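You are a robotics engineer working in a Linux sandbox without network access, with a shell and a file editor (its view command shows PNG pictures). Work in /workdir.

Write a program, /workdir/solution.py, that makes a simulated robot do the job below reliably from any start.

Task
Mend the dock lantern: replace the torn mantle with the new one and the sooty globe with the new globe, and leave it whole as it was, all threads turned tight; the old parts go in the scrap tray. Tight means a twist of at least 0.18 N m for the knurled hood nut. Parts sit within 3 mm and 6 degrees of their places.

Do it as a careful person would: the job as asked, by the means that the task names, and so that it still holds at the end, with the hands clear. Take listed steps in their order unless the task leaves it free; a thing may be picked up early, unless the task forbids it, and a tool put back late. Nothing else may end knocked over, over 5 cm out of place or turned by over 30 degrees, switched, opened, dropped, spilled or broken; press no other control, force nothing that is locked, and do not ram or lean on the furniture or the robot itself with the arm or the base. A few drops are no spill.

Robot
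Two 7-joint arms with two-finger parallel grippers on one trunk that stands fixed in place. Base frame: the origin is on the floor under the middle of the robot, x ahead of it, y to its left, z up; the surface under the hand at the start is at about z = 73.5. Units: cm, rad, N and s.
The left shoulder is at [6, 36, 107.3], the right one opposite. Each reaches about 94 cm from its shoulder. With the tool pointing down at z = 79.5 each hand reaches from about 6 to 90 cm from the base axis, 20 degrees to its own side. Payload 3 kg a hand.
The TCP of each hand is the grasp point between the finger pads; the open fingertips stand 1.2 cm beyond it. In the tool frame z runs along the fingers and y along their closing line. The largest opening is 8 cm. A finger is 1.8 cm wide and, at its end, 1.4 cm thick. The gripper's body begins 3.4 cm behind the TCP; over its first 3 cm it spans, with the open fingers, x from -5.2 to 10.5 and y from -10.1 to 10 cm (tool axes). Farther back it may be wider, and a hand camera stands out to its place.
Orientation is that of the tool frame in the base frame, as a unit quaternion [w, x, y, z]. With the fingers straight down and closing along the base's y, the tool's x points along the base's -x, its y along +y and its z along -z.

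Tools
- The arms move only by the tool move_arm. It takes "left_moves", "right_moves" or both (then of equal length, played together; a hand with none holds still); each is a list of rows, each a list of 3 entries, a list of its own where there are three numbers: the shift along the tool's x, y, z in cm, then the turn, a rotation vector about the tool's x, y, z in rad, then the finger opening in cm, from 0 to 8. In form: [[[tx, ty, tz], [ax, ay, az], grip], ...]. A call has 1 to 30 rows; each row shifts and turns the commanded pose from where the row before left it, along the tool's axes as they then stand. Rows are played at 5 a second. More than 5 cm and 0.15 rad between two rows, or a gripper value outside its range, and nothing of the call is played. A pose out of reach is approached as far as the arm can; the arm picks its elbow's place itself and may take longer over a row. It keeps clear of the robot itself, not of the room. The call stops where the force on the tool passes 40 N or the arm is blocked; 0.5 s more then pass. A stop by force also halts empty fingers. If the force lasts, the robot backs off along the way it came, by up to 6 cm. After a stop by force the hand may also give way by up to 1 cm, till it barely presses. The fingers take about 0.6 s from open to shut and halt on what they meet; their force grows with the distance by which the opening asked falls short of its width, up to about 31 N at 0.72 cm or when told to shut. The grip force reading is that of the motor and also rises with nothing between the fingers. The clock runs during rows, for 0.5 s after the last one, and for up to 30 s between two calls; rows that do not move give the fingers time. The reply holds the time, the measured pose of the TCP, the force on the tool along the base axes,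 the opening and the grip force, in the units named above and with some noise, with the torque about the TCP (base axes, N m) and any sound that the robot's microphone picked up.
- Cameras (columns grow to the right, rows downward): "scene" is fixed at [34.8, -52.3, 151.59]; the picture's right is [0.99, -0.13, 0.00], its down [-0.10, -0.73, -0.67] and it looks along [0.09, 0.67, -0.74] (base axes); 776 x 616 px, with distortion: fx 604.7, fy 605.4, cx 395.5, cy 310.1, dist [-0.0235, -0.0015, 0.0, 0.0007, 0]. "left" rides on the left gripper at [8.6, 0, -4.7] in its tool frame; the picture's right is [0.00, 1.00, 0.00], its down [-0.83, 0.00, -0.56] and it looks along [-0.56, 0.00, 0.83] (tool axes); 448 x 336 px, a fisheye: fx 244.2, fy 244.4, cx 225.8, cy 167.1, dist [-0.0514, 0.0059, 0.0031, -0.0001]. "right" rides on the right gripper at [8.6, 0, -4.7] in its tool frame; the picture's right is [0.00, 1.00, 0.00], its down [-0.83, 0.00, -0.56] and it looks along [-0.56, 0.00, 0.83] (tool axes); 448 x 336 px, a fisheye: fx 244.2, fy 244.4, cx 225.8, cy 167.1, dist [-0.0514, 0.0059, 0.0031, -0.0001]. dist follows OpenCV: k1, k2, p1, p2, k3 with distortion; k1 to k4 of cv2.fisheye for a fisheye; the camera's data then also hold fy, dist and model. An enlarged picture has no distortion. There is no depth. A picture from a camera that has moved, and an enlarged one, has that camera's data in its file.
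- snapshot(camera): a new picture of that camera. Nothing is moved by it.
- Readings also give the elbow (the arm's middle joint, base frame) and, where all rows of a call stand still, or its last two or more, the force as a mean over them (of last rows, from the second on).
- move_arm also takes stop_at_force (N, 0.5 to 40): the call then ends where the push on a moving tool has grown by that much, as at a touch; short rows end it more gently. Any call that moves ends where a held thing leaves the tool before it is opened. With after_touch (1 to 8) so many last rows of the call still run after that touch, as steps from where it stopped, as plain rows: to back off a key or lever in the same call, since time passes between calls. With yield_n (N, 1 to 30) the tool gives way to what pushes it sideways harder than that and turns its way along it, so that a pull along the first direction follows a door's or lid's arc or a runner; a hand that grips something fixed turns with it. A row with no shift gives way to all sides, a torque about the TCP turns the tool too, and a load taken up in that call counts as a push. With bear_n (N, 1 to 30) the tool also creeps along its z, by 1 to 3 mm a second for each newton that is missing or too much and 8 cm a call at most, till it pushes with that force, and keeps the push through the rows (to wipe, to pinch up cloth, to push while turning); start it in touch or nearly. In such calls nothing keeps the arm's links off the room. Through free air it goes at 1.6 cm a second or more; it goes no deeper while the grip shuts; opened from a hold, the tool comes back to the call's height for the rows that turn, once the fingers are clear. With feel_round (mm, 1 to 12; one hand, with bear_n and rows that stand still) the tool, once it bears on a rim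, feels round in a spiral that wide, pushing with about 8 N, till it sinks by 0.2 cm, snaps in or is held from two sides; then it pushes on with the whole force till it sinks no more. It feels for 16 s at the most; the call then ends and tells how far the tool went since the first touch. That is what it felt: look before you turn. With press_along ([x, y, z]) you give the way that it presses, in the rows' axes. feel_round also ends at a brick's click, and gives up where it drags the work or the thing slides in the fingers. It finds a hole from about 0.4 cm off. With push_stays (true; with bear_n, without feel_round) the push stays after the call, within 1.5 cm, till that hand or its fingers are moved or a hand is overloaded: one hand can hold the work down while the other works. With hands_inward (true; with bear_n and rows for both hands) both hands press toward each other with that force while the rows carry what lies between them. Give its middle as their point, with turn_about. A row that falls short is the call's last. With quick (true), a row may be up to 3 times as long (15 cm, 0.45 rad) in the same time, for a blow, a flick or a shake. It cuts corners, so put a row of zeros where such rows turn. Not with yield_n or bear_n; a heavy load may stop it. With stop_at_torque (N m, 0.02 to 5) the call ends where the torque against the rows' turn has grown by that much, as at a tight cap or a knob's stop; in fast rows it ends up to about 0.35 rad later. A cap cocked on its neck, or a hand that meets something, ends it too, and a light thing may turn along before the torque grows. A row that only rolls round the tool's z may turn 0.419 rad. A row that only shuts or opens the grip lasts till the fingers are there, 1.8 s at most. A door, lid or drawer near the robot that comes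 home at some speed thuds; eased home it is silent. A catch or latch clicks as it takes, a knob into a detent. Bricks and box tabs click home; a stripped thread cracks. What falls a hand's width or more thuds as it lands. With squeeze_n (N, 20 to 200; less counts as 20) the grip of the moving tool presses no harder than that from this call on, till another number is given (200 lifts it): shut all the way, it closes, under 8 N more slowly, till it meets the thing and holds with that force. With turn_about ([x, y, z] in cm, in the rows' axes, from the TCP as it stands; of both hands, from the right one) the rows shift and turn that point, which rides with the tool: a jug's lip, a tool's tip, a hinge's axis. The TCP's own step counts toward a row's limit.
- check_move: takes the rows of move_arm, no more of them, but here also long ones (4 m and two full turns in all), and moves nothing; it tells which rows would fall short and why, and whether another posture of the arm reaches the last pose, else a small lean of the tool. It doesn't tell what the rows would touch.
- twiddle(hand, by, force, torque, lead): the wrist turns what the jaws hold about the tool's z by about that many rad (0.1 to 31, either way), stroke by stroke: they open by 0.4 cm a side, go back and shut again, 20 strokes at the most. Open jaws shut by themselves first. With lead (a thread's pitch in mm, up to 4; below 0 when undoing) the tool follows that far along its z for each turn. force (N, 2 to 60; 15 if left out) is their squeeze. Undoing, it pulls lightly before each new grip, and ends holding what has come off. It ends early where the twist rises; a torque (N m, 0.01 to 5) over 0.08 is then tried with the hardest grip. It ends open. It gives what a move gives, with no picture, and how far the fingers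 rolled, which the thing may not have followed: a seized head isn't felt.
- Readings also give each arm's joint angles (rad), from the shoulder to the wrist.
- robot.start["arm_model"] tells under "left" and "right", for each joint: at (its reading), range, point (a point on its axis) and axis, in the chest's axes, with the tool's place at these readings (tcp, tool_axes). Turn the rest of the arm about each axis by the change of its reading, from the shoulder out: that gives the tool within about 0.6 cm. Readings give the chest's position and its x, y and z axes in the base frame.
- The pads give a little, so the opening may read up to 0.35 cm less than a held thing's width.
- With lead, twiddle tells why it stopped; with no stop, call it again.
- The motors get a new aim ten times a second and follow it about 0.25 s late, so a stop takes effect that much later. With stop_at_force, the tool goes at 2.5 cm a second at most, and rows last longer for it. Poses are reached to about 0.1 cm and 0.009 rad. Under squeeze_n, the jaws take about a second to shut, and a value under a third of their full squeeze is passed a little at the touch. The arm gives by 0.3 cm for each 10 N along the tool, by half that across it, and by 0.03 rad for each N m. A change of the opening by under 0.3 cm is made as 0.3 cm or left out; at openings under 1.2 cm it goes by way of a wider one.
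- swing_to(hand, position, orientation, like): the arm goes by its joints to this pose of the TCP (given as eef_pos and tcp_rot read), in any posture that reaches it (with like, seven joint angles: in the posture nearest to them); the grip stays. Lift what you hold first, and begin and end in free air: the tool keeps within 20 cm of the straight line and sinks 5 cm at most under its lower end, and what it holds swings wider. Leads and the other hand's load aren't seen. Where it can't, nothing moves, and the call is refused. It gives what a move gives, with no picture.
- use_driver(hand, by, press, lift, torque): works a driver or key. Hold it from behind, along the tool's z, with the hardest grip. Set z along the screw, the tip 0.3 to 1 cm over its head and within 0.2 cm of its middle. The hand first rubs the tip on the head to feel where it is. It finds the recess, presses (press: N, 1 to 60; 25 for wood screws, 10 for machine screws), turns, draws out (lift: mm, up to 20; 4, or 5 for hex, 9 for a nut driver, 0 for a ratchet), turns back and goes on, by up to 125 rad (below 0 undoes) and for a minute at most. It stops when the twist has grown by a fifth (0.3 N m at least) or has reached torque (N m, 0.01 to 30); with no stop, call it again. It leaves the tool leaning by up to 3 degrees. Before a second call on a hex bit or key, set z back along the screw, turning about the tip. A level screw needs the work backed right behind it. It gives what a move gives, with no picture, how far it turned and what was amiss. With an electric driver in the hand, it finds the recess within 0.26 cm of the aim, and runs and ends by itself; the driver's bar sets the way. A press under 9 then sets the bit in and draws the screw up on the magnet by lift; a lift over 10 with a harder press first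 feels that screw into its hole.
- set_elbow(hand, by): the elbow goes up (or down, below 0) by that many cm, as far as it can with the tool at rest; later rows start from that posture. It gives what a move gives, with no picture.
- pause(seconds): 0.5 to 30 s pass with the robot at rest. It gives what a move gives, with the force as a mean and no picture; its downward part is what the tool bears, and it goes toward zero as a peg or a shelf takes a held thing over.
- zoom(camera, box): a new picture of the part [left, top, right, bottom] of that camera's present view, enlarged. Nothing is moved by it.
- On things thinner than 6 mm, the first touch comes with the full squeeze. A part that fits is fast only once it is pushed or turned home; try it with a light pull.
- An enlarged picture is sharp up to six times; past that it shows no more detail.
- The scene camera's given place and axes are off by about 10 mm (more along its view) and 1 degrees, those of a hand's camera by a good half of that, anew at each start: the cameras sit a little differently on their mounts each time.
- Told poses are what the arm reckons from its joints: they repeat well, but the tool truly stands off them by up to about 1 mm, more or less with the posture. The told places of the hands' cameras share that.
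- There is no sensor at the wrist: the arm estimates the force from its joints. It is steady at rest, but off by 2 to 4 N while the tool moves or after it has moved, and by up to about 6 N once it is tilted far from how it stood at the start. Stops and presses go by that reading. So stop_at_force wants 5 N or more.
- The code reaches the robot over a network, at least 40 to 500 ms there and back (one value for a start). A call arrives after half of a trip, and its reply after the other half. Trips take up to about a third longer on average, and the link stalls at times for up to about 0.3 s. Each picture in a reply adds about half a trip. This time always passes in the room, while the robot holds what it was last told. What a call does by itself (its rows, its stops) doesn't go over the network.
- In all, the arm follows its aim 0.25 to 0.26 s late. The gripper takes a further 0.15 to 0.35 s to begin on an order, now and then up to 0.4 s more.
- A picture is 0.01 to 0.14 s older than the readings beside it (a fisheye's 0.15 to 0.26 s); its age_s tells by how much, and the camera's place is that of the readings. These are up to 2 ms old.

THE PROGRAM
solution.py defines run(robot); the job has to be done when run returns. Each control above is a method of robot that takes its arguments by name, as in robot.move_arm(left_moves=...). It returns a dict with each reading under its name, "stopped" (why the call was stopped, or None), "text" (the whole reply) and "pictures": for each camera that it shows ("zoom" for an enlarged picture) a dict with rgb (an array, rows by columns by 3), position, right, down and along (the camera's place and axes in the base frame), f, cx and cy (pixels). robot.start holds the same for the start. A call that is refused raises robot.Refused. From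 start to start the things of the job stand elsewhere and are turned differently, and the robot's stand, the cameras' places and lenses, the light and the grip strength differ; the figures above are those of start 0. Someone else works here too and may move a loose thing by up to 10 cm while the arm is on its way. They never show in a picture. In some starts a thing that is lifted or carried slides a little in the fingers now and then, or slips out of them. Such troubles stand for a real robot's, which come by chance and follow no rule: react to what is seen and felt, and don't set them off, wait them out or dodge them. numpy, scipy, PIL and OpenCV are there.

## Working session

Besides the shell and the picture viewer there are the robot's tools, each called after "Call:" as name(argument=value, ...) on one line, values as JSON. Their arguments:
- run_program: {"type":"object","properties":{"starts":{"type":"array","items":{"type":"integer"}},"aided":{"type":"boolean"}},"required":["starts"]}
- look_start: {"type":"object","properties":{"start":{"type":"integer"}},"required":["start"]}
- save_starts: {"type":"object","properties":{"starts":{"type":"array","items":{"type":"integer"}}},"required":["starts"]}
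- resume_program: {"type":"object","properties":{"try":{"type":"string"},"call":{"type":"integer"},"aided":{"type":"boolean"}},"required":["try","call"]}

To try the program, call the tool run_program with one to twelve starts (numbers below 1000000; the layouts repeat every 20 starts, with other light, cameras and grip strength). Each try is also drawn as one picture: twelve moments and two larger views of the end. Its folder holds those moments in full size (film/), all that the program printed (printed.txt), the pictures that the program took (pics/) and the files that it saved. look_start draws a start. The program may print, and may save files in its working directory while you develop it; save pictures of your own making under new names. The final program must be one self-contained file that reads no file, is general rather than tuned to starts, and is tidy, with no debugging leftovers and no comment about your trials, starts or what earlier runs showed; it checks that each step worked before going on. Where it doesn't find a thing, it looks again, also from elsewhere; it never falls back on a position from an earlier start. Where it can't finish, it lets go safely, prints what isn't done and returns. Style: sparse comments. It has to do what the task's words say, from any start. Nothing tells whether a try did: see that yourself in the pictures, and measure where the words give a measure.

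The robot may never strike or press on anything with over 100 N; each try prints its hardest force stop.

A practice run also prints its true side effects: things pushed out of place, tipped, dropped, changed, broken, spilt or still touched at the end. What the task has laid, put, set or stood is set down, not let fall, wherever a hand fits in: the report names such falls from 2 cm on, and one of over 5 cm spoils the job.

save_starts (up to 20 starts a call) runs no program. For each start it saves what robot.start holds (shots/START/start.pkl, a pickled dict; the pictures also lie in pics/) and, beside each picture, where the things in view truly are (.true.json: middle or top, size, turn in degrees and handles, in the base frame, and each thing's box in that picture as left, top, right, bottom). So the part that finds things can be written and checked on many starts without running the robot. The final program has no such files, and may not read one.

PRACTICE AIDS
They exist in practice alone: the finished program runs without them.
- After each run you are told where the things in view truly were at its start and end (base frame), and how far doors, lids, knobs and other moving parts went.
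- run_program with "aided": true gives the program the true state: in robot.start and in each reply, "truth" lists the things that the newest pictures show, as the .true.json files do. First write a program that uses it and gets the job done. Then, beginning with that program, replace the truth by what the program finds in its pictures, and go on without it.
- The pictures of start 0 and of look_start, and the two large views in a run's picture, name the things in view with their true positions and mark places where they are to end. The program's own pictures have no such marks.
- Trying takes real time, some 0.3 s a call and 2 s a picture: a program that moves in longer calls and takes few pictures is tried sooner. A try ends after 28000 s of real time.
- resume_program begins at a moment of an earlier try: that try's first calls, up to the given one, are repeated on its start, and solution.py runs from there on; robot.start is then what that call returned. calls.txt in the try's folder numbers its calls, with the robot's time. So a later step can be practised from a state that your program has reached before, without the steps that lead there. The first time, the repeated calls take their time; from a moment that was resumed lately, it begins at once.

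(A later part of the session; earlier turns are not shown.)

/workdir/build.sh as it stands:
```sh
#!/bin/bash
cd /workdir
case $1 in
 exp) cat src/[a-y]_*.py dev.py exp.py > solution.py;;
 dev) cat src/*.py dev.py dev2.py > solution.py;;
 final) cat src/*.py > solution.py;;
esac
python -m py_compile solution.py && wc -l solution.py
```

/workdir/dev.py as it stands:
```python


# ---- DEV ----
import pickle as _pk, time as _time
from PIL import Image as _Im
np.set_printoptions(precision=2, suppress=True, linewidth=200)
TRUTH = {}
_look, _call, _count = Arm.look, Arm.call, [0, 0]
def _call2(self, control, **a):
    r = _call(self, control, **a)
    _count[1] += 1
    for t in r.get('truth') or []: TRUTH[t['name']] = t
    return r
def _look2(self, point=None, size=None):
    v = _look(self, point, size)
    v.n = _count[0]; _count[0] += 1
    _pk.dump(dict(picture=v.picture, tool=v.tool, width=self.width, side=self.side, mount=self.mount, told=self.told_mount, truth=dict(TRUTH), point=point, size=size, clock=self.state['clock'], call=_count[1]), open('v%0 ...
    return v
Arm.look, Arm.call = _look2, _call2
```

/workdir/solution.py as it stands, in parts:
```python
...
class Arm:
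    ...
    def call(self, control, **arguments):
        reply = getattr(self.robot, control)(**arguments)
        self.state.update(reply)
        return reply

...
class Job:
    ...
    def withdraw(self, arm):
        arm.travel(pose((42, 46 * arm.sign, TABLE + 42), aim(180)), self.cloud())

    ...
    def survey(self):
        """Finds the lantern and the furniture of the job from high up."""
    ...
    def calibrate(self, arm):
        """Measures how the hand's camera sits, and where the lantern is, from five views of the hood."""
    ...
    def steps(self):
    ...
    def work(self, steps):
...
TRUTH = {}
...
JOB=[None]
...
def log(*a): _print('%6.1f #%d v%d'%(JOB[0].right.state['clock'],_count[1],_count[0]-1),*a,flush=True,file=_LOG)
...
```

```bash
cd /workdir && grep -n "" runs/032_start128/log.txt | sed -n 1,50p | cut -c1-200; grep -E "twist|twiddle" runs/032_start124/log.txt | cut -c1-200; sed -n 1,45p src/a_geom.py; grep -n "PRESS\|TIGHT\|KNURL\|ROLL\b" src/*.py
```

```text
1:  10.7 #8 v3 lantern [57.08  4.71 84.7 ] tilt 0.0
2:  10.7 #8 v3 scrap tray [ 65.91 -23.    73.5 ] tilt 0.0
3:  10.7 #8 v3 spares board [63.29 31.79 73.5 ] tilt 0.0
4:  10.7 #8 v3 leaflet [94.66  8.53 73.5 ] tilt 0.0
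5:  32.8 #20 v9 calib left [0.17 0.22 0.11] [56.8   4.92 84.73] tilt 0.0 q0.88
6:  32.8 #20 v9  find new globe [63.29 31.79 74.4 ]
7:  41.3 #24 v11   inspect new globe [66.33 43.32 78.23] tilt 0.0 q0.85
8:  41.3 #24 v11  find new mantle [63.29 31.79 74.4 ]
9:  47.2 #28 v13   inspect new mantle [57.73 27.   77.25] tilt 0.0 q0.92
10:  70.0 #40 v19 calib right [ 0.81  0.09 -0.37] [56.78  5.06 84.65] tilt 0.0 q0.84
11:  70.0 #40 v19 MOVE hood nut park
12:  74.1 #42 v20   lantern moved [-0.02  0.09 -0.  ] [0.79 0.79] q0.79
13:  85.5 #48 v20    twist -0.42 4.17 False [56.9   5.08 95.93] [-2.4, -3.7, 12.6] [-0.28, 0.0, 0.0] 37.8 
14:  97.9 #55 v20    twist -0.42 4.18 False [56.94  5.1  96.24] [1.5, -4.0, 12.9] [-0.14, 0.04, 0.03] 38.0 
15: 111.0 #63 v20    twist -0.42 4.18 False [57.    5.12 96.33] [0.3, -1.9, 11.3] [0.0, -0.1, 0.02] 38.0 
16: 122.1 #69 v20    twist -0.42 4.18 False [57.    5.13 96.42] [1.7, 0.3, 9.8] [-0.07, -0.13, 0.1] 37.9 
17: 133.3 #75 v20    twist -0.42 4.17 False [57.03  5.15 96.52] [4.3, -2.0, 12.0] [-0.08, -0.14, -0.01] 38.2 
18: 146.1 #83 v20    twist -0.42 4.17 False [57.07  5.17 96.61] [5.7, -0.3, 12.0] [-0.11, -0.13, 0.19] 37.8 
19: 158.4 #90 v20    twist -0.42 4.18 False [57.1   5.17 96.7 ] [4.6, -0.3, 11.2] [-0.15, -0.2, 0.0] 37.8 
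20: 170.7 #97 v20    twist -0.42 4.18 False [57.05  5.15 96.76] [2.4, 0.4, 11.0] [-0.01, -0.01, 0.21] 37.8 
21: 202.8 #104 v20     twiddle  [56.94  5.18 97.45] -6.981 it has come off its thread and is still held
22: 205.5 #107 v21   hold hood nut w 2.73 d [ 0.04 -0.01  0.02] [-0.04  0.97  0.  ] q0.79  0.9
23: 214.2 #111 v22   hold hood nut w 2.73 d [-0.08  0.02  0.04] [ 0.05  0.37 -0.  ] q0.75  0.6
24: 218.3 #113 v22     touch [56.25 -8.81 75.04] [-1.6, 1.0, -1.3] d): the force on the tool changed by as mu
25: 219.4 #114 v22  let go hood nut [56.26 -8.84 74.62] tilt 0.0 hd -60 lean 1 [ 0.09  0.69  0.36  2.07 -0.48  0.47 -1.28]
26: 222.4 #117 v23   inspect hood nut [56.21 -8.76 74.56] tilt 0.0 q0.74
27: 222.4 #117 v23 MOVE hood park
28: 227.7 #120 v24   lantern moved [ 0.22 -0.08  0.  ] [0.71 0.71 0.6 ] q0.71
29: 240.2 #129 v24  closed hood 4.67 37.6 hd -30 lean 0 [ 0.12  0.56  0.64  1.76 -0.39  0.95 -1.7 ]
30: 243.9 #131 v25   hold hood w 4.67 d [0.08 0.   0.  ] [ 0.15  0.26 -0.  ] q0.79  0.3
31: 251.2 #135 v26   hold hood w 4.67 d [ 0.01 -0.   -0.01] [ 0.04 -0.01 -0.  ] q0.80  0.3
32: 255.3 #137 v26     touch [77.47 -6.09 77.03] [-1.0, 0.6, -0.7] d): the force on the tool changed by as mu
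33: 256.4 #138 v26  let go hood [77.5  -5.97 75.58] tilt 0.2 hd -100 lean 0 [ 0.23  1.18  0.29  1.01 -0.32  0.99 -0.88]
34: 259.4 #141 v27   inspect hood [77.5  -6.   75.53] tilt 0.0 q0.83
35: 259.4 #141 v27 MOVE burner head park
36: 264.3 #144 v28   lantern moved [ 0.04 -0.07 -0.  ] [0.81 0.81 0.65] q0.81
37: 280.2 #156 v28  closed burner head 2.92 37.3 hd -50 lean 40 [ 0.62  0.6   0.26  1.7  -0.93  1.2  -0.91]
38: 284.4 #158 v29   hold burner head w 2.92 d [ 0.15 -0.01  0.03] [-0.1  -0.32 -0.  ] q0.85  0.4
39: 292.2 #162 v30   hold burner head w 2.92 d [-0.01 -0.    0.04] [-0.06  0.17  0.  ] q0.85  0.4
40: 296.4 #164 v30     touch [ 83.75 -28.71  75.67] [-1.7, -0.4, -1.6] d): the force on the tool changed by as mu
41: 297.6 #165 v30  let go burner head [ 83.63 -28.5   74.59] tilt 0.3 hd -60 lean 40 [ 0.21  1.14 -0.03  1.17 -0.94  0.83 -1.23]
42: 300.6 #168 v31   inspect burner head [ 83.63 -28.52  74.52] tilt 0.0 q0.92
43: 300.6 #168 v31 MOVE sooty globe scrap
44: 306.0 #171 v32   lantern moved [-0.07  0.1  -0.  ] [0.77 0.77 0.74] q0.77
45: 321.9 #183 v32  closed sooty globe 0.45 37.5 hd -40 lean 45 [ 0.72  0.68  0.18  1.6  -1.03  1.16 -1.  ]
46: 328.5 #185 v33   hold sooty globe w 0.45 d [-0.09 -0.13 -0.09] [-0.32 -0.01 -0.  ] q0.79  0.5
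47: 332.6 #188 v34   tray [ 64.86 -22.11  73.5 ] tilt 0.0 q0.95
48: 335.7 #190 v35   hold sooty globe w 0.45 d [-0.01 -0.02  0.01] [-0.14  0.1   0.  ] q0.83  0.1
49: 339.7 #192 v35     touch [ 66.19 -27.47  81.38] [-0.2, -1.7, 0.3] d): the force on the tool changed by as mu
50: 340.9 #193 v35  let go sooty globe [ 62.75 -25.76  77.82] tilt 0.0 hd -120 lean 45 [ 0.35  0.9  -0.06  1.41 -0.46  1.49 -0.56]
  83.0 #46 v18    twist -0.42 4.18 False [49.64  4.13 96.2 ] [-8.1, -0.8, 12.4] [-0.2, 0.1, -0.01] 36.1 
  96.0 #54 v18    twist -0.42 4.19 False [49.6   4.11 96.3 ] [-6.5, 1.6, 12.0] [-0.16, 0.19, -0.13] 37.6 
 109.0 #62 v18    twist -0.42 4.18 False [49.62  4.14 96.37] [-6.5, -2.5, 12.8] [-0.13, 0.05, -0.02] 37.1 
 119.3 #67 v18    twist -0.42 4.18 False [49.55  4.12 96.49] [-5.5, -2.5, 11.8] [0.04, 0.0, -0.1] 36.5 
 130.6 #73 v18    twist -0.42 4.18 False [49.57  4.13 96.56] [-5.0, -3.2, 13.0] [-0.1, 0.14, 0.06] 37.2 
 143.6 #81 v18    twist -0.42 4.18 False [49.57  4.09 96.63] [-5.6, -1.5, 13.5] [-0.03, 0.31, 0.05] 37.1 
 157.2 #89 v18    twist -0.42 4.18 False [49.63  4.12 96.79] [-4.4, -1.4, 12.0] [-0.06, 0.24, -0.06] 36.6 
 170.4 #97 v18    twist -0.42 4.18 False [49.59  4.11 96.86] [-5.8, -2.9, 12.9] [-0.06, 0.36, -0.03] 37.3 
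 200.7 #102 v18     twiddle  [49.71  4.16 97.53] -7.156 it has come off its thread and is still held
 624.1 #372 v70    twist 0.42 4.18 False [49.62  4.15 96.78] [-2.2, -2.3, 11.8] [0.02, 0.06, 0.12] 36.5 
 634.5 #378 v70    twist 0.42 2.05 True [49.67  4.1  96.89] [-0.8, -0.4, 1.9] [0.19, 0.07, 0.13] 37.0 
 646.2 #386 v70    twist 0.10 0.99 False [49.67  4.12 96.84] [-2.0, -2.4, 11.0] [-0.12, 0.28, 0.1] 36.5 
 655.9 #392 v70    twist 0.42 4.18 False [49.63  4.21 96.78] [-4.5, -3.3, 12.0] [0.02, -0.01, 0.19] 37.3 
 666.8 #398 v70    twist 0.42 4.18 False [49.68  4.14 96.61] [-0.1, 0.7, 11.3] [-0.18, 0.07, 0.01] 37.4 
 680.0 #406 v70    twist 0.42 4.18 False [49.68  4.15 96.6 ] [-3.9, -3.4, 12.1] [-0.16, 0.2, 0.0] 36.2 
 694.8 #414 v70    twist 0.42 4.18 False [49.74  4.12 96.43] [0.1, -3.4, 12.8] [-0.09, -0.05, 0.19] 37.1 
 707.6 #422 v70    twist 0.42 4.18 False [49.69  4.14 96.35] [-1.2, -0.8, 10.9] [-0.22, 0.04, 0.11] 36.5 
 721.8 #430 v70    twist 0.42 4.18 False [49.72  4.16 96.34] [-2.3, -2.9, 12.7] [-0.02, 0.35, 0.14] 36.9 
 735.0 #437 v70    twist 0.42 4.18 False [49.73  4.13 96.27] [-0.4, -0.1, 11.4] [-0.15, 0.12, -0.04] 37.5 
 745.9 #444 v70    twist 0.42 1.49 True [49.69  4.17 96.23] [-1.3, -0.1, -0.2] [-0.03, 0.05, 0.01] 37.1 
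 755.8 #452 v70    twist 0.10 0.30 True [49.7   4.18 96.24] [-0.3, 0.4, 0.5] [-0.01, 0.02, 0.18] 36.5 
 759.5 #454 v70    twist 0.06 0.53 False [49.84  4.13 95.88] [-2.5, -3.8, 20.1] [-0.16, 0.32, 0.75] 37.0 
 768.4 #461 v70    twist 0.10 0.30 True [49.73  4.24 95.9 ] [0.4, 0.1, 0.2] [0.12, 0.1, -0.1] 37.3 
 772.1 #463 v70    twist 0.06 0.54 False [49.77  4.41 95.86] [-3.1, -1.4, 18.4] [-0.26, 0.46, 0.86] 36.5 
 781.5 #471 v70    twist 0.10 0.21 True [49.6   4.38 95.97] [-1.7, 1.4, 0.1] [-0.17, 0.14, 0.24] 36.9 
 785.2 #473 v70    twist 0.06 0.55 False [50.    4.44 95.87] [4.6, -0.1, 18.6] [-0.62, 0.32, 0.12] 36.9 
"""Mends the dock lantern: new mantle and globe on, old ones in the scrap tray. Units: cm, N, rad."""
from copy import copy

import cv2
import numpy as np
from scipy.optimize import least_squares
from scipy.spatial import cKDTree
from scipy.spatial.transform import Rotation

TABLE = 73.5
TRAY_FLOOR, BOARD_TOP, ROD_TOP = 0.4, 0.9, 22.4
LEAD = 0.125 / (2 * np.pi)  # the nut's travel for each radian
THREAD = 0.8                # the nut's travel from its seat to the thread's end
TIGHT = 0.25                # N m
PRESS, FIRM_PRESS = 12, 19  # on the nut, so that the lantern doesn't turn along
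KNURL = 0.5                 # the roll within which the fingers bite on the knurl
ROLL = 0.418                # the longest roll of one row
UPSET = 35                  # degrees of tilt from which a part has to be stood up
MARGIN = 15                 # how far from the things of the job a part is looked for
UP = np.array([0.0, 0.0, 1.0])
norm = np.linalg.norm


# ---- geometry: a pose is a 4 x 4 matrix ----

def unit(v):
    return np.asarray(v, float) / (norm(v, axis=-1, keepdims=True) + 1e-12)


def spin(vector):
    return Rotation.from_rotvec(vector).as_matrix()


def rotvec(R):
    return Rotation.from_matrix(R).as_rotvec()


def pose(place=(0, 0, 0), R=np.eye(3)):
    T = np.eye(4)
    T[:3, :3], T[:3, 3] = R, place
    return T


def inverse(T):
    return pose(-T[:3, :3].T @ T[:3, 3], T[:3, :3].T)
src/a_geom.py:14:TIGHT = 0.25                # N m
src/a_geom.py:15:PRESS, FIRM_PRESS = 12, 19  # on the nut, so that the lantern doesn't turn along
src/a_geom.py:16:KNURL = 0.5                 # the roll within which the fingers bite on the knurl
src/a_geom.py:17:ROLL = 0.418                # the longest roll of one row
src/z_job.py:472:    def twist(arm, step, press=PRESS, **stop):
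src/z_job.py:483:        count, arm.grip = int(abs(back) / ROLL) + 1, 3.8
src/z_job.py:499:            turn, _ = self.twist(arm, -ROLL)
src/z_job.py:502:        arm.play([[STILL, [0, 0, -ROLL], arm.grip]] * 3)
src/z_job.py:517:            turn, met = self.twist(arm, 0.1 if met else ROLL, stop_at_torque=TIGHT)
src/z_job.py:518:            firm = firm + 1 if met and turn < KNURL else 0
src/z_job.py:520:                turn += self.twist(arm, KNURL / 9, FIRM_PRESS)[0]
```

```bash
cd /workdir && ls -t tmp | head -20; cat tmp/x5.py 2>/dev/null | head -60; cat tmp/x4.py | head -60
```

```text
e1.py
b1.py
m.png
s3.py
h1.py
s2.py
sim.py
w1.py
w3.py
w5.py
w4.py
e4.py
w2.py
el.py
lg.py
x4.py
x.py
x3.py
e3.py
x2.py

_chk=Job.check_hold; PLAN={}; RNG=[None]
def _chk2(s,arm,part):
    key=(part.name,CUR[0])
    if PLAN.get(key) and PLAN[key][0]>0: PLAN[key][0]-=1
    elif key in PLAN:
        how=PLAN.pop(key)[1]; log('STAGED DROP',part.name,how); r=RNG[0]
        if how=='tumble':
            opts=[]
            while len(opts)<12:
                a=r.uniform(-1.7,1.0); d=r.uniform(10,17); lean=r.choice([60,-30]) if part is s.nut else -30 if part is s.head else 0
                opts=[pose(s.lantern.pose[:3,3]+[d*np.cos(a),d*np.sin(a),r.uniform(8,12)],aim(hd,lean)) for hd in range(0,360,20)]
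                rk=s.rank(arm,opts,s.cloud(),4,arm.load)
                if not rk: opts=[]
            arm.travel(opts[rk[0][0]],s.cloud())
        arm.set_grip(part.opening,squeeze_n=200); arm.play(arm.still(3))
        if how=='tumble': arm.go(raised(arm.tool,2))
        arm.set_grip(0)
    return _chk(s,arm,part)
Job.check_hold=_chk2
CUR=[None]; _mv0=Job.move
def _mv1(s,a,p,put,done): CUR[0]=put.__name__; return _mv0(s,a,p,put,done)
Job.move=_mv1
_run=run
def run(robot):
    r=RNG[0]=np.random.default_rng(int(abs(robot.start['right_eef_pos'][0])*100+abs(robot.start['left_eef_pos'][1])*7))
    PLAN['burner head','fit_on']=[0,'tumble']; PLAN['hood nut','screw_on']=[0,'tumble']
    C=[('hood','park',0),('hood','fit_on',0),('torn mantle','scrap',0),('torn mantle','scrap',1),('sooty globe','scrap',0),('sooty globe','scrap',1),('new mantle','fit_on',0),('new globe','fit_on',0),('burner head','park',0)]
    for i in r.choice(len(C),3,replace=False): PLAN[C[i][:2]]=[C[i][2],'plain']
    _run(robot)
```

```bash
cd /workdir && cat > tmp/x6.py <<'EOF'

def _yaw(s,a,tag):
    a.call('snapshot',camera='scene')
    n,l=TRUTH.get('knurled hood nut'),TRUTH.get('dock lantern')
    log('      YAW',tag,'lantern',np.array(l['centre']),l['yaw'],l.get('tilt'),'nut',np.array(n['centre']),(n['yaw']-l['yaw'])%360)
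_t0=Job.twist
def _t1(s,a,step,*p,**k):
    r=_t0(s,a,step,*p,**k); _yaw(s,a,'twist'); return r
Job.twist=_t1
_g0=Job.grip
def _g1(s,a,p):
    _g0(s,a,p); _yaw(s,a,'grip')
Job.grip=_g1
def run(robot):
    s=Job(robot); JOB[0]=s
    s.survey(); s.withdraw(s.left); s.calibrate(s.right)
    st=s.steps()
    s.work([st[1],st[-2],st[-1]])
    _yaw(s,s.right,'end')
EOF
./build.sh dev && cat tmp/x6.py >> solution.py
```

```text
1565 solution.py
```

Call:
run_program(starts=[128,124], aided=true)

```text
start 128: the program ran to its end; ended at 451 s after 328 calls; force stops 0; side effects: none; picture: runs/033_start128/film.png
truly, at the start (base frame, cm): dock lantern middle [56.8, 5.1, 84.7], turned -97.0 degrees; new mantle middle [57.7, 27.1, 77.2], turned -72.0 degrees; new globe middle [66.3, 43.4, 78.4], turned 7.0 degrees; lantern hood middle [56.8, 5.0, 92.5], turned -97.0 degrees; knurled hood nut middle [56.8, 5.0, 95.7], turned -97.0 degrees; sooty globe middle [56.8, 5.0, 87.2], turned -97.0 degrees; dock scrap top [64.9, -22.1, 73.9], turned -120.0 degrees; lantern spares board middle [63.2, 33.9, 74.9], turned -108.0 degrees; scrap tray middle [64.9, -22.1, 75.0], turned -120.0 degrees
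truly, at the end (base frame, cm): dock lantern middle [56.9, 5.2, 84.7], turned -96.0 degrees; new mantle middle [57.7, 27.1, 77.2], turned -72.0 degrees; new globe middle [66.3, 43.4, 78.4], turned 7.0 degrees; lantern hood middle [56.8, 5.1, 92.5], turned 95.0 degrees; knurled hood nut middle [56.9, 5.2, 95.7], turned 151.0 degrees; sooty globe middle [56.9, 5.2, 87.2], turned -96.0 degrees; dock scrap top [64.9, -22.1, 73.9], turned -120.0 degrees
451 The lantern is mended.

start 124: the program ran to its end; ended at 396 s after 277 calls; force stops 0; side effects: none; picture: runs/033_start124/film.png
truly, at the start (base frame, cm): dock lantern middle [49.6, 4.2, 84.7], turned -83.0 degrees; new mantle middle [62.6, 26.5, 77.2], turned 35.0 degrees; new globe middle [52.6, 34.4, 78.4], turned 53.0 degrees; lantern hood middle [49.6, 4.2, 92.5], turned -83.0 degrees; knurled hood nut middle [49.6, 4.2, 95.7], turned -83.0 degrees; sooty globe middle [49.6, 4.2, 87.2], turned -83.0 degrees; dock scrap top [60.3, -22.0, 73.9], turned -63.0 degrees; lantern spares board middle [58.0, 34.8, 74.9], turned -98.0 degrees; scrap tray middle [60.3, -22.0, 75.0], turned -63.0 degrees
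truly, at the end (base frame, cm): dock lantern middle [49.8, 4.3, 84.7], turned -83.0 degrees; new mantle middle [62.6, 26.5, 77.2], turned 35.0 degrees; new globe middle [52.6, 34.4, 78.4], turned 53.0 degrees; lantern hood middle [49.8, 4.2, 92.5], turned -75.0 degrees; knurled hood nut middle [49.8, 4.3, 95.7], turned 3.0 degrees; sooty globe middle [49.7, 4.2, 87.2], turned -83.0 degrees; dock scrap top [60.3, -22.0, 73.9], turned -63.0 degrees
396 The lantern is mended.
```

```bash
cd /workdir && for s in 128 124; do echo == $s; grep -E "twist|YAW|twiddle|lantern moved" runs/033_start$s/log.txt | cut -c1-170; done
```

```text
== 128
  36.0 #22 v10   lantern moved [-0.04  0.04 -0.  ] [0.79 0.79] q0.79
  45.3 #30 v10       YAW grip lantern [56.8  5.1 84.7] -97.0 0 nut [56.8  5.  95.7] 0.0
  50.1 #32 v10    twist -0.42 4.17 False [56.92  5.07 96.08] [0.7, -0.4, 12.8] [-0.34, 0.01, 0.09] 38.1 
  50.1 #33 v10       YAW twist lantern [56.8  5.1 84.7] -97.0 0 nut [56.8  5.  95.8] 237.0
  58.7 #40 v10       YAW grip lantern [56.8  5.1 84.7] -97.0 0 nut [56.8  5.  95.8] 237.0
  63.4 #42 v10    twist -0.42 4.18 False [56.84  5.04 96.23] [-3.5, -4.9, 11.6] [0.12, -0.06, 0.05] 38.0 
  63.4 #43 v10       YAW twist lantern [56.8  5.1 84.7] -97.0 0 nut [56.8  5.  95.9] 113.0
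  70.9 #49 v10       YAW grip lantern [56.8  5.1 84.7] -97.0 0 nut [56.8  5.  95.9] 113.0
  75.7 #51 v10    twist -0.42 4.18 False [56.79  5.06 96.45] [-1.3, -3.2, 11.3] [-0.21, 0.04, 0.1] 37.7 
  75.7 #52 v10       YAW twist lantern [56.8  5.1 84.7] -97.0 0 nut [56.8  5.  96. ] 346.0
  81.5 #56 v10       YAW grip lantern [56.8  5.1 84.7] -97.0 0 nut [56.8  5.  96. ] 346.0
  86.3 #58 v10    twist -0.42 4.17 False [56.91  5.09 96.46] [-0.6, -0.8, 10.8] [-0.14, -0.12, 0.12] 38.0 
  86.3 #59 v10       YAW twist lantern [56.8  5.1 84.7] -97.0 0 nut [56.8  5.  96. ] 225.0
  92.8 #64 v10       YAW grip lantern [56.8  5.1 84.7] -97.0 0 nut [56.8  5.  96. ] 225.0
  97.5 #66 v10    twist -0.42 4.18 False [56.9   5.11 96.48] [1.2, 1.1, 9.7] [-0.28, 0.2, 0.01] 38.1 
  97.5 #67 v10       YAW twist lantern [56.8  5.1 84.7] -97.0 0 nut [56.8  5.1 96.1] 105.0
 104.2 #72 v10       YAW grip lantern [56.8  5.1 84.7] -97.0 0 nut [56.8  5.  96.1] 105.0
 109.0 #74 v10    twist -0.42 4.18 False [56.9   5.09 96.63] [-0.2, -0.4, 10.9] [-0.32, -0.21, 0.03] 38.0 
 109.0 #75 v10       YAW twist lantern [56.8  5.1 84.7] -97.0 0 nut [56.8  5.1 96.2] 345.0
 115.7 #80 v10       YAW grip lantern [56.8  5.1 84.7] -97.0 0 nut [56.8  5.  96.2] 345.0
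 120.4 #82 v10    twist -0.42 4.18 False [56.91  5.09 96.69] [0.3, 0.8, 10.5] [-0.21, -0.06, 0.03] 38.1 
 120.4 #83 v10       YAW twist lantern [56.8  5.1 84.7] -97.0 0 nut [56.8  5.1 96.3] 225.0
 128.3 #89 v10       YAW grip lantern [56.8  5.1 84.7] -97.0 0 nut [56.8  5.1 96.3] 225.0
 133.1 #91 v10    twist -0.42 4.18 False [56.89  5.13 96.79] [2.6, 1.2, 12.6] [-0.13, -0.05, -0.03] 38.2 
 133.1 #92 v10       YAW twist lantern [56.8  5.1 84.7] -97.0 0 nut [56.8  5.1 96.4] 105.0
 177.4 #96 v10     twiddle  [56.8   5.   97.37] -10.123 it has come off its thread and is still held
 178.7 #98 v10       YAW grip lantern [56.8  5.1 84.7] -97.0 0 nut [56.8  5.  96.9] 325.0
 214.6 #123 v15       YAW grip lantern [56.8  5.1 84.7] -97.0 0 nut [56.1 -8.8 74.6] 189.0
 223.1 #129 v18   lantern moved [ 0.1 -0.   0. ] [0.8  0.8  0.68] q0.80
 244.6 #144 v18    twist 0.42 4.17 False [56.8   5.1  96.88] [-0.7, -2.9, 11.4] [0.12, 0.07, 0.21] 37.6 
 244.6 #145 v18       YAW twist lantern [56.8  5.1 84.7] -97.0 0 nut [56.8  5.1 96.4] 45.0
 251.3 #150 v18       YAW grip lantern [56.8  5.1 84.7] -97.0 0 nut [56.8  5.1 96.4] 46.0
 256.6 #152 v18    twist 0.42 4.18 False [56.8   5.1  96.81] [-6.2, -3.6, 12.2] [-0.02, 0.06, 0.09] 38.3 
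 256.6 #153 v18       YAW twist lantern [56.8  5.1 84.7] -97.0 0 nut [56.8  5.1 96.3] 166.0
 265.2 #160 v18       YAW grip lantern [56.8  5.1 84.7] -97.0 0 nut [56.8  5.1 96.3] 166.0
 268.3 #163 v18    twist 0.42 1.29 True [56.82  5.07 96.78] [-1.2, -1.8, 0.4] [-0.02, 0.09, 0.28] 37.8 ([56.8, 5.1, 96.3], 92.0, -97.0)
 268.3 #164 v18       YAW twist lantern [56.8  5.1 84.7] -97.0 0 nut [56.8  5.1 96.3] 92.0
 273.7 #169 v18       YAW grip lantern [56.8  5.1 84.7] -97.0 0 nut [56.8  5.1 96.3] 92.0
 278.4 #172 v18    twist 0.10 1.00 False [56.88  5.07 96.65] [-4.7, -4.1, 12.2] [-0.04, -0.01, 0.08] 38.0 ([56.8, 5.1, 96.3], 36.0, -97.0)
 278.4 #173 v18       YAW twist lantern [56.9  5.1 84.7] -97.0 0 nut [56.8  5.1 96.3] 36.0
 285.7 #180 v18       YAW grip lantern [56.9  5.1 84.7] -97.0 0 nut [56.9  5.1 96.3] 36.0
 290.5 #182 v18    twist 0.42 4.18 False [56.88  5.08 96.59] [-5.4, -3.2, 11.5] [-0.19, -0.11, 0.17] 38.3 
 290.5 #183 v18       YAW twist lantern [56.9  5.1 84.7] -97.0 0 nut [56.9  5.1 96.2] 158.0
 298.9 #190 v18       YAW grip lantern [56.9  5.1 84.7] -97.0 0 nut [56.9  5.1 96.2] 158.0
 303.7 #192 v18    twist 0.42 4.18 False [56.89  5.06 96.56] [-3.0, -4.7, 11.1] [-0.13, 0.12, 0.29] 37.8 
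 303.7 #193 v18       YAW twist lantern [56.9  5.1 84.7] -97.0 0 nut [56.9  5.1 96.1] 285.0
 311.1 #199 v18       YAW grip lantern [56.9  5.1 84.7] -97.0 0 nut [56.9  5.1 96.1] 285.0
 314.0 #202 v18    twist 0.42 0.93 True [56.79  5.14 96.55] [0.8, -2.2, 0.1] [0.19, 0.35, -0.03] 37.6 ([56.9, 5.1, 96.1], 232.0, -97.0)
 314.0 #203 v18       YAW twist lantern [56.9  5.1 84.7] -97.0 0 nut [56.9  5.1 96.1] 232.0
 318.2 #207 v18       YAW grip lantern [56.9  5.1 84.7] -97.0 0 nut [56.9  5.1 96.1] 232.0
 322.1 #210 v18    twist 0.10 1.00 False [56.9   5.1  96.55] [-3.8, -4.6, 10.6] [0.13, 0.0, 0.21] 38.0 ([56.9, 5.1, 96.1], 170.0, -97.0)
 322.1 #211 v18       YAW twist lantern [56.9  5.1 84.7] -97.0 0 nut [56.9  5.1 96.1] 170.0
 327.5 #216 v18       YAW grip lantern [56.9  5.1 84.7] -97.0 0 nut [56.9  5.1 96.1] 170.0
 332.3 #218 v18    twist 0.42 4.18 False [56.86  5.13 96.43] [-6.3, -3.4, 11.4] [-0.22, -0.06, 0.02] 38.2 
 332.3 #219 v18       YAW twist lantern [56.9  5.2 84.7] -97.0 0 nut [56.9  5.1 96. ] 289.0
 340.7 #226 v18       YAW grip lantern [56.9  5.1 84.7] -97.0 0 nut [56.9  5.1 96. ] 288.0
 346.0 #228 v18    twist 0.42 4.18 False [56.88  5.12 96.35] [-3.6, 0.6, 12.7] [-0.21, 0.17, 0.02] 38.3 
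 346.0 #229 v18       YAW twist lantern [56.9  5.2 84.7] -97.0 0 nut [56.9  5.1 95.9] 48.0
 352.9 #234 v18       YAW grip lantern [56.9  5.1 84.7] -97.0 0 nut [56.9  5.1 95.9] 48.0
 356.1 #237 v18    twist 0.42 1.02 True [56.83  5.11 96.36] [-1.9, 0.2, -0.7] [0.04, 0.04, 0.15] 38.0 ([56.9, 5.1, 95.9], 349.0, -97.0)
 356.1 #238 v18       YAW twist lantern [56.9  5.2 84.7] -97.0 0 nut [56.9  5.1 95.9] 349.0
 363.2 #245 v18       YAW grip lantern [56.9  5.1 84.7] -97.0 0 nut [56.9  5.1 95.9] 348.0
 367.1 #248 v18    twist 0.10 1.00 False [56.81  5.16 96.34] [-2.8, 0.7, 11.7] [-0.12, -0.1, 0.06] 37.8 ([56.9, 5.1, 95.8], 290.0, -97.0)
 367.1 #249 v18       YAW twist lantern [56.9  5.1 84.7] -97.0 0 nut [56.9  5.1 95.8] 290.0
 371.3 #253 v18       YAW grip lantern [56.9  5.1 84.7] -97.0 0 nut [56.9  5.1 95.8] 290.0
 378.8 #256 v18    twist 0.42 4.17 True [56.91  5.1  96.08] [-1.2, -0.9, -0.6] [-0.03, 0.18, 0.24] 37.7 ([56.9, 5.1, 95.8], 47.0, -97.0)
 378.8 #257 v18       YAW twist lantern [56.9  5.2 84.7] -97.0 0 nut [56.9  5.1 95.8] 47.0
 387.3 #264 v18       YAW grip lantern [56.9  5.2 84.7] -97.0 0 nut [56.9  5.1 95.8] 47.0
 391.6 #267 v18    twist 0.10 1.00 False [56.88  5.14 96.24] [-4.3, -2.4, 12.3] [-0.24, 0.25, 0.06] 38.5 ([56.9, 5.1, 95.7], 350.0, -97.0)
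 391.6 #268 v18       YAW twist lantern [56.9  5.2 84.7] -97.0 0 nut [56.9  5.1 95.7] 350.0
 395.8 #272 v18       YAW grip lantern [56.9  5.2 84.7] -97.0 0 nut [56.9  5.1 95.7] 349.0
 399.0 #275 v18    twist 0.42 1.52 True [56.91  5.08 95.96] [0.7, -1.3, -0.1] [-0.28, 0.21, 0.18] 37.9 ([56.9, 5.2, 95.7], 256.0, -95.0)
 399.0 #276 v18       YAW twist lantern [56.9  5.2 84.7] -95.0 0 nut [56.9  5.2 95.7] 256.0
 406.7 #283 v18       YAW grip lantern [56.9  5.2 84.7] -96.0 0 nut [56.9  5.2 95.7] 257.0
 408.9 #286 v18    twist 0.10 0.02 True [56.8   5.17 96.21] [-1.0, 1.4, -0.5] [-0.19, -0.08, 0.27] 37.8 ([56.9, 5.2, 95.7], 257.0, -96.0)
 408.9 #287 v18       YAW twist lantern [56.9  5.2 84.7] -96.0 0 nut [56.9  5.2 95.7] 257.0
 412.9 #290 v18    twist 0.06 0.55 False [57.09  5.16 95.85] [-0.1, -3.3, 20.2] [-0.44, 0.17, 0.55] 37.2 ([56.9, 5.2, 95.7], 252.0, -96.0)
 412.9 #291 v18       YAW twist lantern [56.9  5.2 84.7] -96.0 0 nut [56.9  5.2 95.7] 252.0
 420.2 #298 v18       YAW grip lantern [56.9  5.2 84.7] -96.0 0 nut [56.9  5.2 95.7] 254.0
 422.4 #301 v18    twist 0.10 0.02 True [56.88  5.18 96.2 ] [-1.4, 0.3, 0.2] [-0.12, -0.29, -0.03] 37.9 ([56.9, 5.2, 95.7], 254.0, -96.0)
 422.4 #302 v18       YAW twist lantern [56.9  5.2 84.7] -96.0 0 nut [56.9  5.2 95.7] 254.0
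 426.4 #305 v18    twist 0.06 0.53 False [57.13  5.14 95.84] [1.3, -3.8, 19.4] [-0.51, 0.32, 0.35] 38.7 ([56.9, 5.2, 95.7], 253.0, -96.0)
 426.4 #306 v18       YAW twist lantern [56.9  5.2 84.7] -96.0 0 nut [56.9  5.2 95.7] 253.0
 433.4 #313 v18       YAW grip lantern [56.9  5.2 84.7] -96.0 0 nut [56.9  5.2 95.7] 254.0
 435.6 #316 v18    twist 0.10 0.04 True [56.85  5.16 96.07] [-1.4, 2.3, 0.3] [-0.38, 0.09, 0.37] 37.5 ([56.9, 5.2, 95.7], 254.0, -96.0)
 435.6 #317 v18       YAW twist lantern [56.9  5.2 84.7] -96.0 0 nut [56.9  5.2 95.7] 254.0
 439.6 #320 v18    twist 0.06 0.55 False [57.11  5.12 95.84] [1.0, -4.3, 18.5] [-0.23, 0.22, 0.21] 38.0 ([56.9, 5.2, 95.7], 247.0, -96.0)
 439.6 #321 v18       YAW twist lantern [56.9  5.2 84.7] -96.0 0 nut [56.9  5.2 95.7] 247.0
 444.4 #325 v19   lantern moved [-0.01  0.08  0.  ] [0.58 0.58 0.42] q0.58
 450.6 #328 v20       YAW end lantern [56.9  5.2 84.7] -96.0 0 nut [56.9  5.2 95.7] 247.0
== 124
  30.9 #18 v8   lantern moved [-0.    0.04 -0.  ] [0.77 0.77] q0.77
  37.8 #23 v8       YAW grip lantern [49.6  4.2 84.7] -83.0 0 nut [49.6  4.2 95.7] 0.0
  42.5 #25 v8    twist -0.42 4.18 False [49.71  4.22 96.29] [-6.5, -2.6, 12.5] [-0.1, -0.04, -0.27] 36.8 
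  42.5 #26 v8       YAW twist lantern [49.6  4.2 84.7] -83.0 0 nut [49.7  4.2 95.8] 239.0
  49.9 #32 v8       YAW grip lantern [49.6  4.2 84.7] -83.0 0 nut [49.6  4.2 95.8] 240.0
  54.6 #34 v8    twist -0.42 4.19 False [49.71  4.25 96.32] [-2.8, -6.0, 12.8] [0.03, 0.2, 0.1] 36.9 
  54.6 #35 v8       YAW twist lantern [49.7  4.3 84.7] -83.0 0 nut [49.7  4.2 95.9] 124.0
  63.1 #42 v8       YAW grip lantern [49.6  4.2 84.7] -83.0 0 nut [49.6  4.2 95.9] 124.0
  67.8 #44 v8    twist -0.42 4.17 False [49.73  4.24 96.49] [-1.1, -1.7, 11.3] [-0.03, -0.14, -0.02] 37.3 
  67.8 #45 v8       YAW twist lantern [49.6  4.2 84.7] -83.0 0 nut [49.7  4.2 96. ] 4.0
  74.2 #50 v8       YAW grip lantern [49.6  4.2 84.7] -83.0 0 nut [49.7  4.2 96. ] 4.0
  78.9 #52 v8    twist -0.42 4.18 False [49.72  4.24 96.52] [-2.6, -5.4, 10.5] [0.04, -0.03, 0.14] 36.6 
  78.9 #53 v8       YAW twist lantern [49.7  4.3 84.7] -83.0 0 nut [49.7  4.2 96.1] 244.0
  84.8 #57 v8       YAW grip lantern [49.7  4.2 84.7] -83.0 0 nut [49.7  4.2 96. ] 244.0
  89.5 #59 v8    twist -0.42 4.18 False [49.76  4.24 96.58] [1.2, -3.5, 12.8] [0.02, 0.16, 0.13] 36.9 
  89.5 #60 v8       YAW twist lantern [49.7  4.3 84.7] -83.0 0 nut [49.7  4.2 96.1] 124.0
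  95.3 #64 v8       YAW grip lantern [49.7  4.3 84.7] -83.0 0 nut [49.7  4.2 96.1] 124.0
 100.0 #66 v8    twist -0.42 4.18 False [49.75  4.24 96.66] [-1.1, -2.1, 14.1] [0.07, 0.23, -0.11] 37.3 
 100.0 #67 v8       YAW twist lantern [49.7  4.3 84.7] -83.0 0 nut [49.7  4.2 96.2] 4.0
 108.7 #74 v8       YAW grip lantern [49.7  4.3 84.7] -83.0 0 nut [49.7  4.2 96.2] 5.0
 113.5 #76 v8    twist -0.42 4.17 False [49.71  4.23 96.82] [-2.0, -3.9, 11.5] [-0.07, -0.03, -0.16] 36.8 
 113.5 #77 v8       YAW twist lantern [49.7  4.3 84.7] -83.0 0 nut [49.7  4.2 96.3] 244.0
 120.5 #82 v8       YAW grip lantern [49.7  4.3 84.7] -83.0 0 nut [49.7  4.2 96.3] 244.0
 125.2 #84 v8    twist -0.42 4.18 False [49.72  4.22 96.91] [0.5, -1.8, 13.6] [-0.14, 0.42, -0.12] 37.4 
 125.2 #85 v8       YAW twist lantern [49.7  4.3 84.7] -83.0 0 nut [49.7  4.2 96.4] 124.0
 155.6 #90 v8     twiddle  [49.62  4.18 97.51] -7.156 it has come off its thread and is still held
 156.9 #92 v8       YAW grip lantern [49.7  4.3 84.7] -83.0 0 nut [49.6  4.3 97. ] 174.0
 196.3 #119 v13       YAW grip lantern [49.7  4.3 84.7] -83.0 0 nut [73.2 -9.7 74.6] 304.0
 206.4 #125 v16   lantern moved [ 0.15 -0.04  0.  ] [0.81 0.81 0.69] q0.81
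 221.2 #134 v16    twist 0.42 4.17 False [49.67  4.27 96.82] [-3.1, -3.8, 11.7] [-0.2, 0.23, -0.16] 37.0 
 221.2 #135 v16       YAW twist lantern [49.7  4.3 84.7] -83.0 0 nut [49.7  4.2 96.4] 234.0
 227.6 #140 v16       YAW grip lantern [49.7  4.3 84.7] -83.0 0 nut [49.7  4.2 96.4] 234.0
 232.3 #142 v16    twist 0.42 4.18 False [49.72  4.27 96.83] [-7.4, -1.1, 13.0] [-0.23, 0.37, -0.07] 37.1 
 232.3 #143 v16       YAW twist lantern [49.7  4.3 84.7] -83.0 0 nut [49.7  4.2 96.3] 355.0
 238.7 #148 v16       YAW grip lantern [49.7  4.3 84.7] -83.0 0 nut [49.7  4.2 96.3] 355.0
 243.4 #150 v16    twist 0.42 4.18 False [49.73  4.27 96.74] [-6.4, -2.6, 13.7] [-0.21, 0.33, 0.03] 36.8 
 243.4 #151 v16       YAW twist lantern [49.7  4.3 84.7] -83.0 0 nut [49.7  4.2 96.2] 116.0
 251.9 #158 v16       YAW grip lantern [49.7  4.3 84.7] -83.0 0 nut [49.7  4.2 96.2] 116.0
 257.7 #161 v16    twist 0.42 2.86 True [49.78  4.25 96.69] [-0.8, 2.5, 0.3] [-0.24, 0.28, 0.0] 36.9 ([49.7, 4.2, 96.2], 313.0, -83.0)
 257.7 #162 v16       YAW twist lantern [49.7  4.3 84.7] -83.0 0 nut [49.7  4.2 96.2] 313.0
 264.7 #168 v16       YAW grip lantern [49.7  4.3 84.7] -83.0 0 nut [49.7  4.2 96.2] 313.0
 268.5 #171 v16    twist 0.10 1.00 False [49.79  4.21 96.69] [-4.0, -0.9, 9.9] [-0.01, 0.23, -0.09] 37.0 ([49.7, 4.2, 96.1], 255.0, -83.0)
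 268.5 #172 v16       YAW twist lantern [49.7  4.3 84.7] -83.0 0 nut [49.7  4.2 96.1] 255.0
 273.8 #177 v16       YAW grip lantern [49.7  4.3 84.7] -83.0 0 nut [49.7  4.2 96.1] 255.0
 281.5 #179 v16    twist 0.42 4.18 False [49.8   4.24 96.58] [-5.4, 0.3, 11.4] [-0.05, 0.08, 0.1] 37.1 
 281.5 #180 v16       YAW twist lantern [49.7  4.3 84.7] -83.0 0 nut [49.8  4.2 96.1] 14.0
 290.1 #187 v16       YAW grip lantern [49.7  4.3 84.7] -83.0 0 nut [49.7  4.2 96.1] 14.0
 294.8 #189 v16    twist 0.42 4.17 False [49.74  4.27 96.49] [-4.1, -1.8, 11.5] [-0.13, 0.16, 0.04] 37.1 
 294.8 #190 v16       YAW twist lantern [49.7  4.3 84.7] -83.0 0 nut [49.7  4.2 96. ] 135.0
 303.1 #197 v16       YAW grip lantern [49.7  4.3 84.7] -83.0 0 nut [49.8  4.2 96. ] 135.0
 309.6 #199 v16    twist 0.42 4.17 False [49.8   4.28 96.4 ] [-5.4, 1.2, 11.0] [0.11, 0.04, 0.09] 37.1 
 309.6 #200 v16       YAW twist lantern [49.8  4.3 84.7] -83.0 0 nut [49.8  4.2 95.9] 255.0
 316.9 #206 v16       YAW grip lantern [49.8  4.3 84.7] -83.0 0 nut [49.8  4.2 95.9] 255.0
 321.6 #208 v16    twist 0.42 4.17 False [49.8   4.25 96.34] [-6.1, -0.2, 10.4] [-0.11, 0.01, -0.13] 37.1 
 321.6 #209 v16       YAW twist lantern [49.8  4.3 84.7] -83.0 0 nut [49.8  4.2 95.8] 16.0
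 327.2 #213 v16       YAW grip lantern [49.8  4.3 84.7] -83.0 0 nut [49.8  4.2 95.8] 16.0
 333.1 #215 v16    twist 0.42 4.18 False [49.84  4.25 96.24] [-3.3, -5.0, 11.0] [0.24, 0.1, 0.17] 36.9 
 333.1 #216 v16       YAW twist lantern [49.8  4.3 84.7] -83.0 0 nut [49.8  4.3 95.7] 135.0
 342.4 #222 v16       YAW grip lantern [49.8  4.3 84.7] -83.0 0 nut [49.8  4.2 95.7] 135.0
 344.9 #225 v16    twist 0.42 0.61 True [49.88  4.25 96.24] [0.9, 1.2, 0.3] [-0.2, 0.07, 0.18] 37.0 ([49.8, 4.2, 95.7], 111.0, -83.0)
 344.9 #226 v16       YAW twist lantern [49.8  4.3 84.7] -83.0 0 nut [49.8  4.2 95.7] 111.0
 351.9 #233 v16       YAW grip lantern [49.8  4.3 84.7] -83.0 0 nut [49.8  4.2 95.7] 111.0
 355.3 #236 v16    twist 0.10 0.35 True [49.91  4.26 96.22] [0.5, 0.4, 0.5] [-0.05, 0.27, -0.07] 36.8 ([49.8, 4.2, 95.7], 105.0, -83.0)
 355.3 #237 v16       YAW twist lantern [49.8  4.3 84.7] -83.0 0 nut [49.8  4.2 95.7] 105.0
 359.2 #240 v16    twist 0.06 0.54 False [50.11  4.11 95.89] [-1.3, -6.4, 19.2] [-0.27, 0.12, 0.27] 36.9 ([49.8, 4.3, 95.7], 91.0, -83.0)
 359.2 #241 v16       YAW twist lantern [49.8  4.3 84.7] -83.0 0 nut [49.8  4.3 95.7] 91.0
 365.5 #247 v16       YAW grip lantern [49.8  4.3 84.7] -83.0 0 nut [49.8  4.2 95.7] 96.0
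 367.6 #250 v16    twist 0.10 0.02 True [49.8   4.24 96.22] [-0.4, 0.4, 0.7] [-0.05, 0.22, -0.33] 37.3 ([49.8, 4.2, 95.7], 94.0, -83.0)
 367.6 #251 v16       YAW twist lantern [49.8  4.3 84.7] -83.0 0 nut [49.8  4.2 95.7] 94.0
 371.6 #254 v16    twist 0.06 0.55 False [49.97  4.23 95.88] [0.2, -4.7, 20.1] [-0.23, 0.1, 0.12] 37.1 ([49.8, 4.2, 95.7], 87.0, -83.0)
 371.6 #255 v16       YAW twist lantern [49.8  4.3 84.7] -83.0 0 nut [49.8  4.2 95.7] 87.0
 378.6 #262 v16       YAW grip lantern [49.8  4.3 84.7] -83.0 0 nut [49.8  4.2 95.7] 89.0
 380.9 #265 v16    twist 0.10 0.11 True [49.85  4.26 96.23] [-0.8, 1.1, 1.4] [-0.19, 0.14, -0.17] 36.6 ([49.8, 4.2, 95.7], 89.0, -83.0)
 380.9 #266 v16       YAW twist lantern [49.8  4.3 84.7] -83.0 0 nut [49.8  4.2 95.7] 89.0
 384.9 #269 v16    twist 0.06 0.55 False [50.09  4.21 95.88] [3.1, -3.1, 17.5] [-0.25, 0.43, 0.22] 36.5 ([49.8, 4.3, 95.7], 86.0, -83.0)
 384.9 #270 v16       YAW twist lantern [49.8  4.3 84.7] -83.0 0 nut [49.8  4.3 95.7] 86.0
 390.0 #274 v17   lantern moved [ 0.04  0.01 -0.  ] [0.57 0.57 0.35] q0.57
 396.1 #277 v18       YAW end lantern [49.8  4.3 84.7] -83.0 0 nut [49.8  4.3 95.7] 86.0
```

```bash
cd /workdir && ./build.sh dev
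```

```text
1565 solution.py
```

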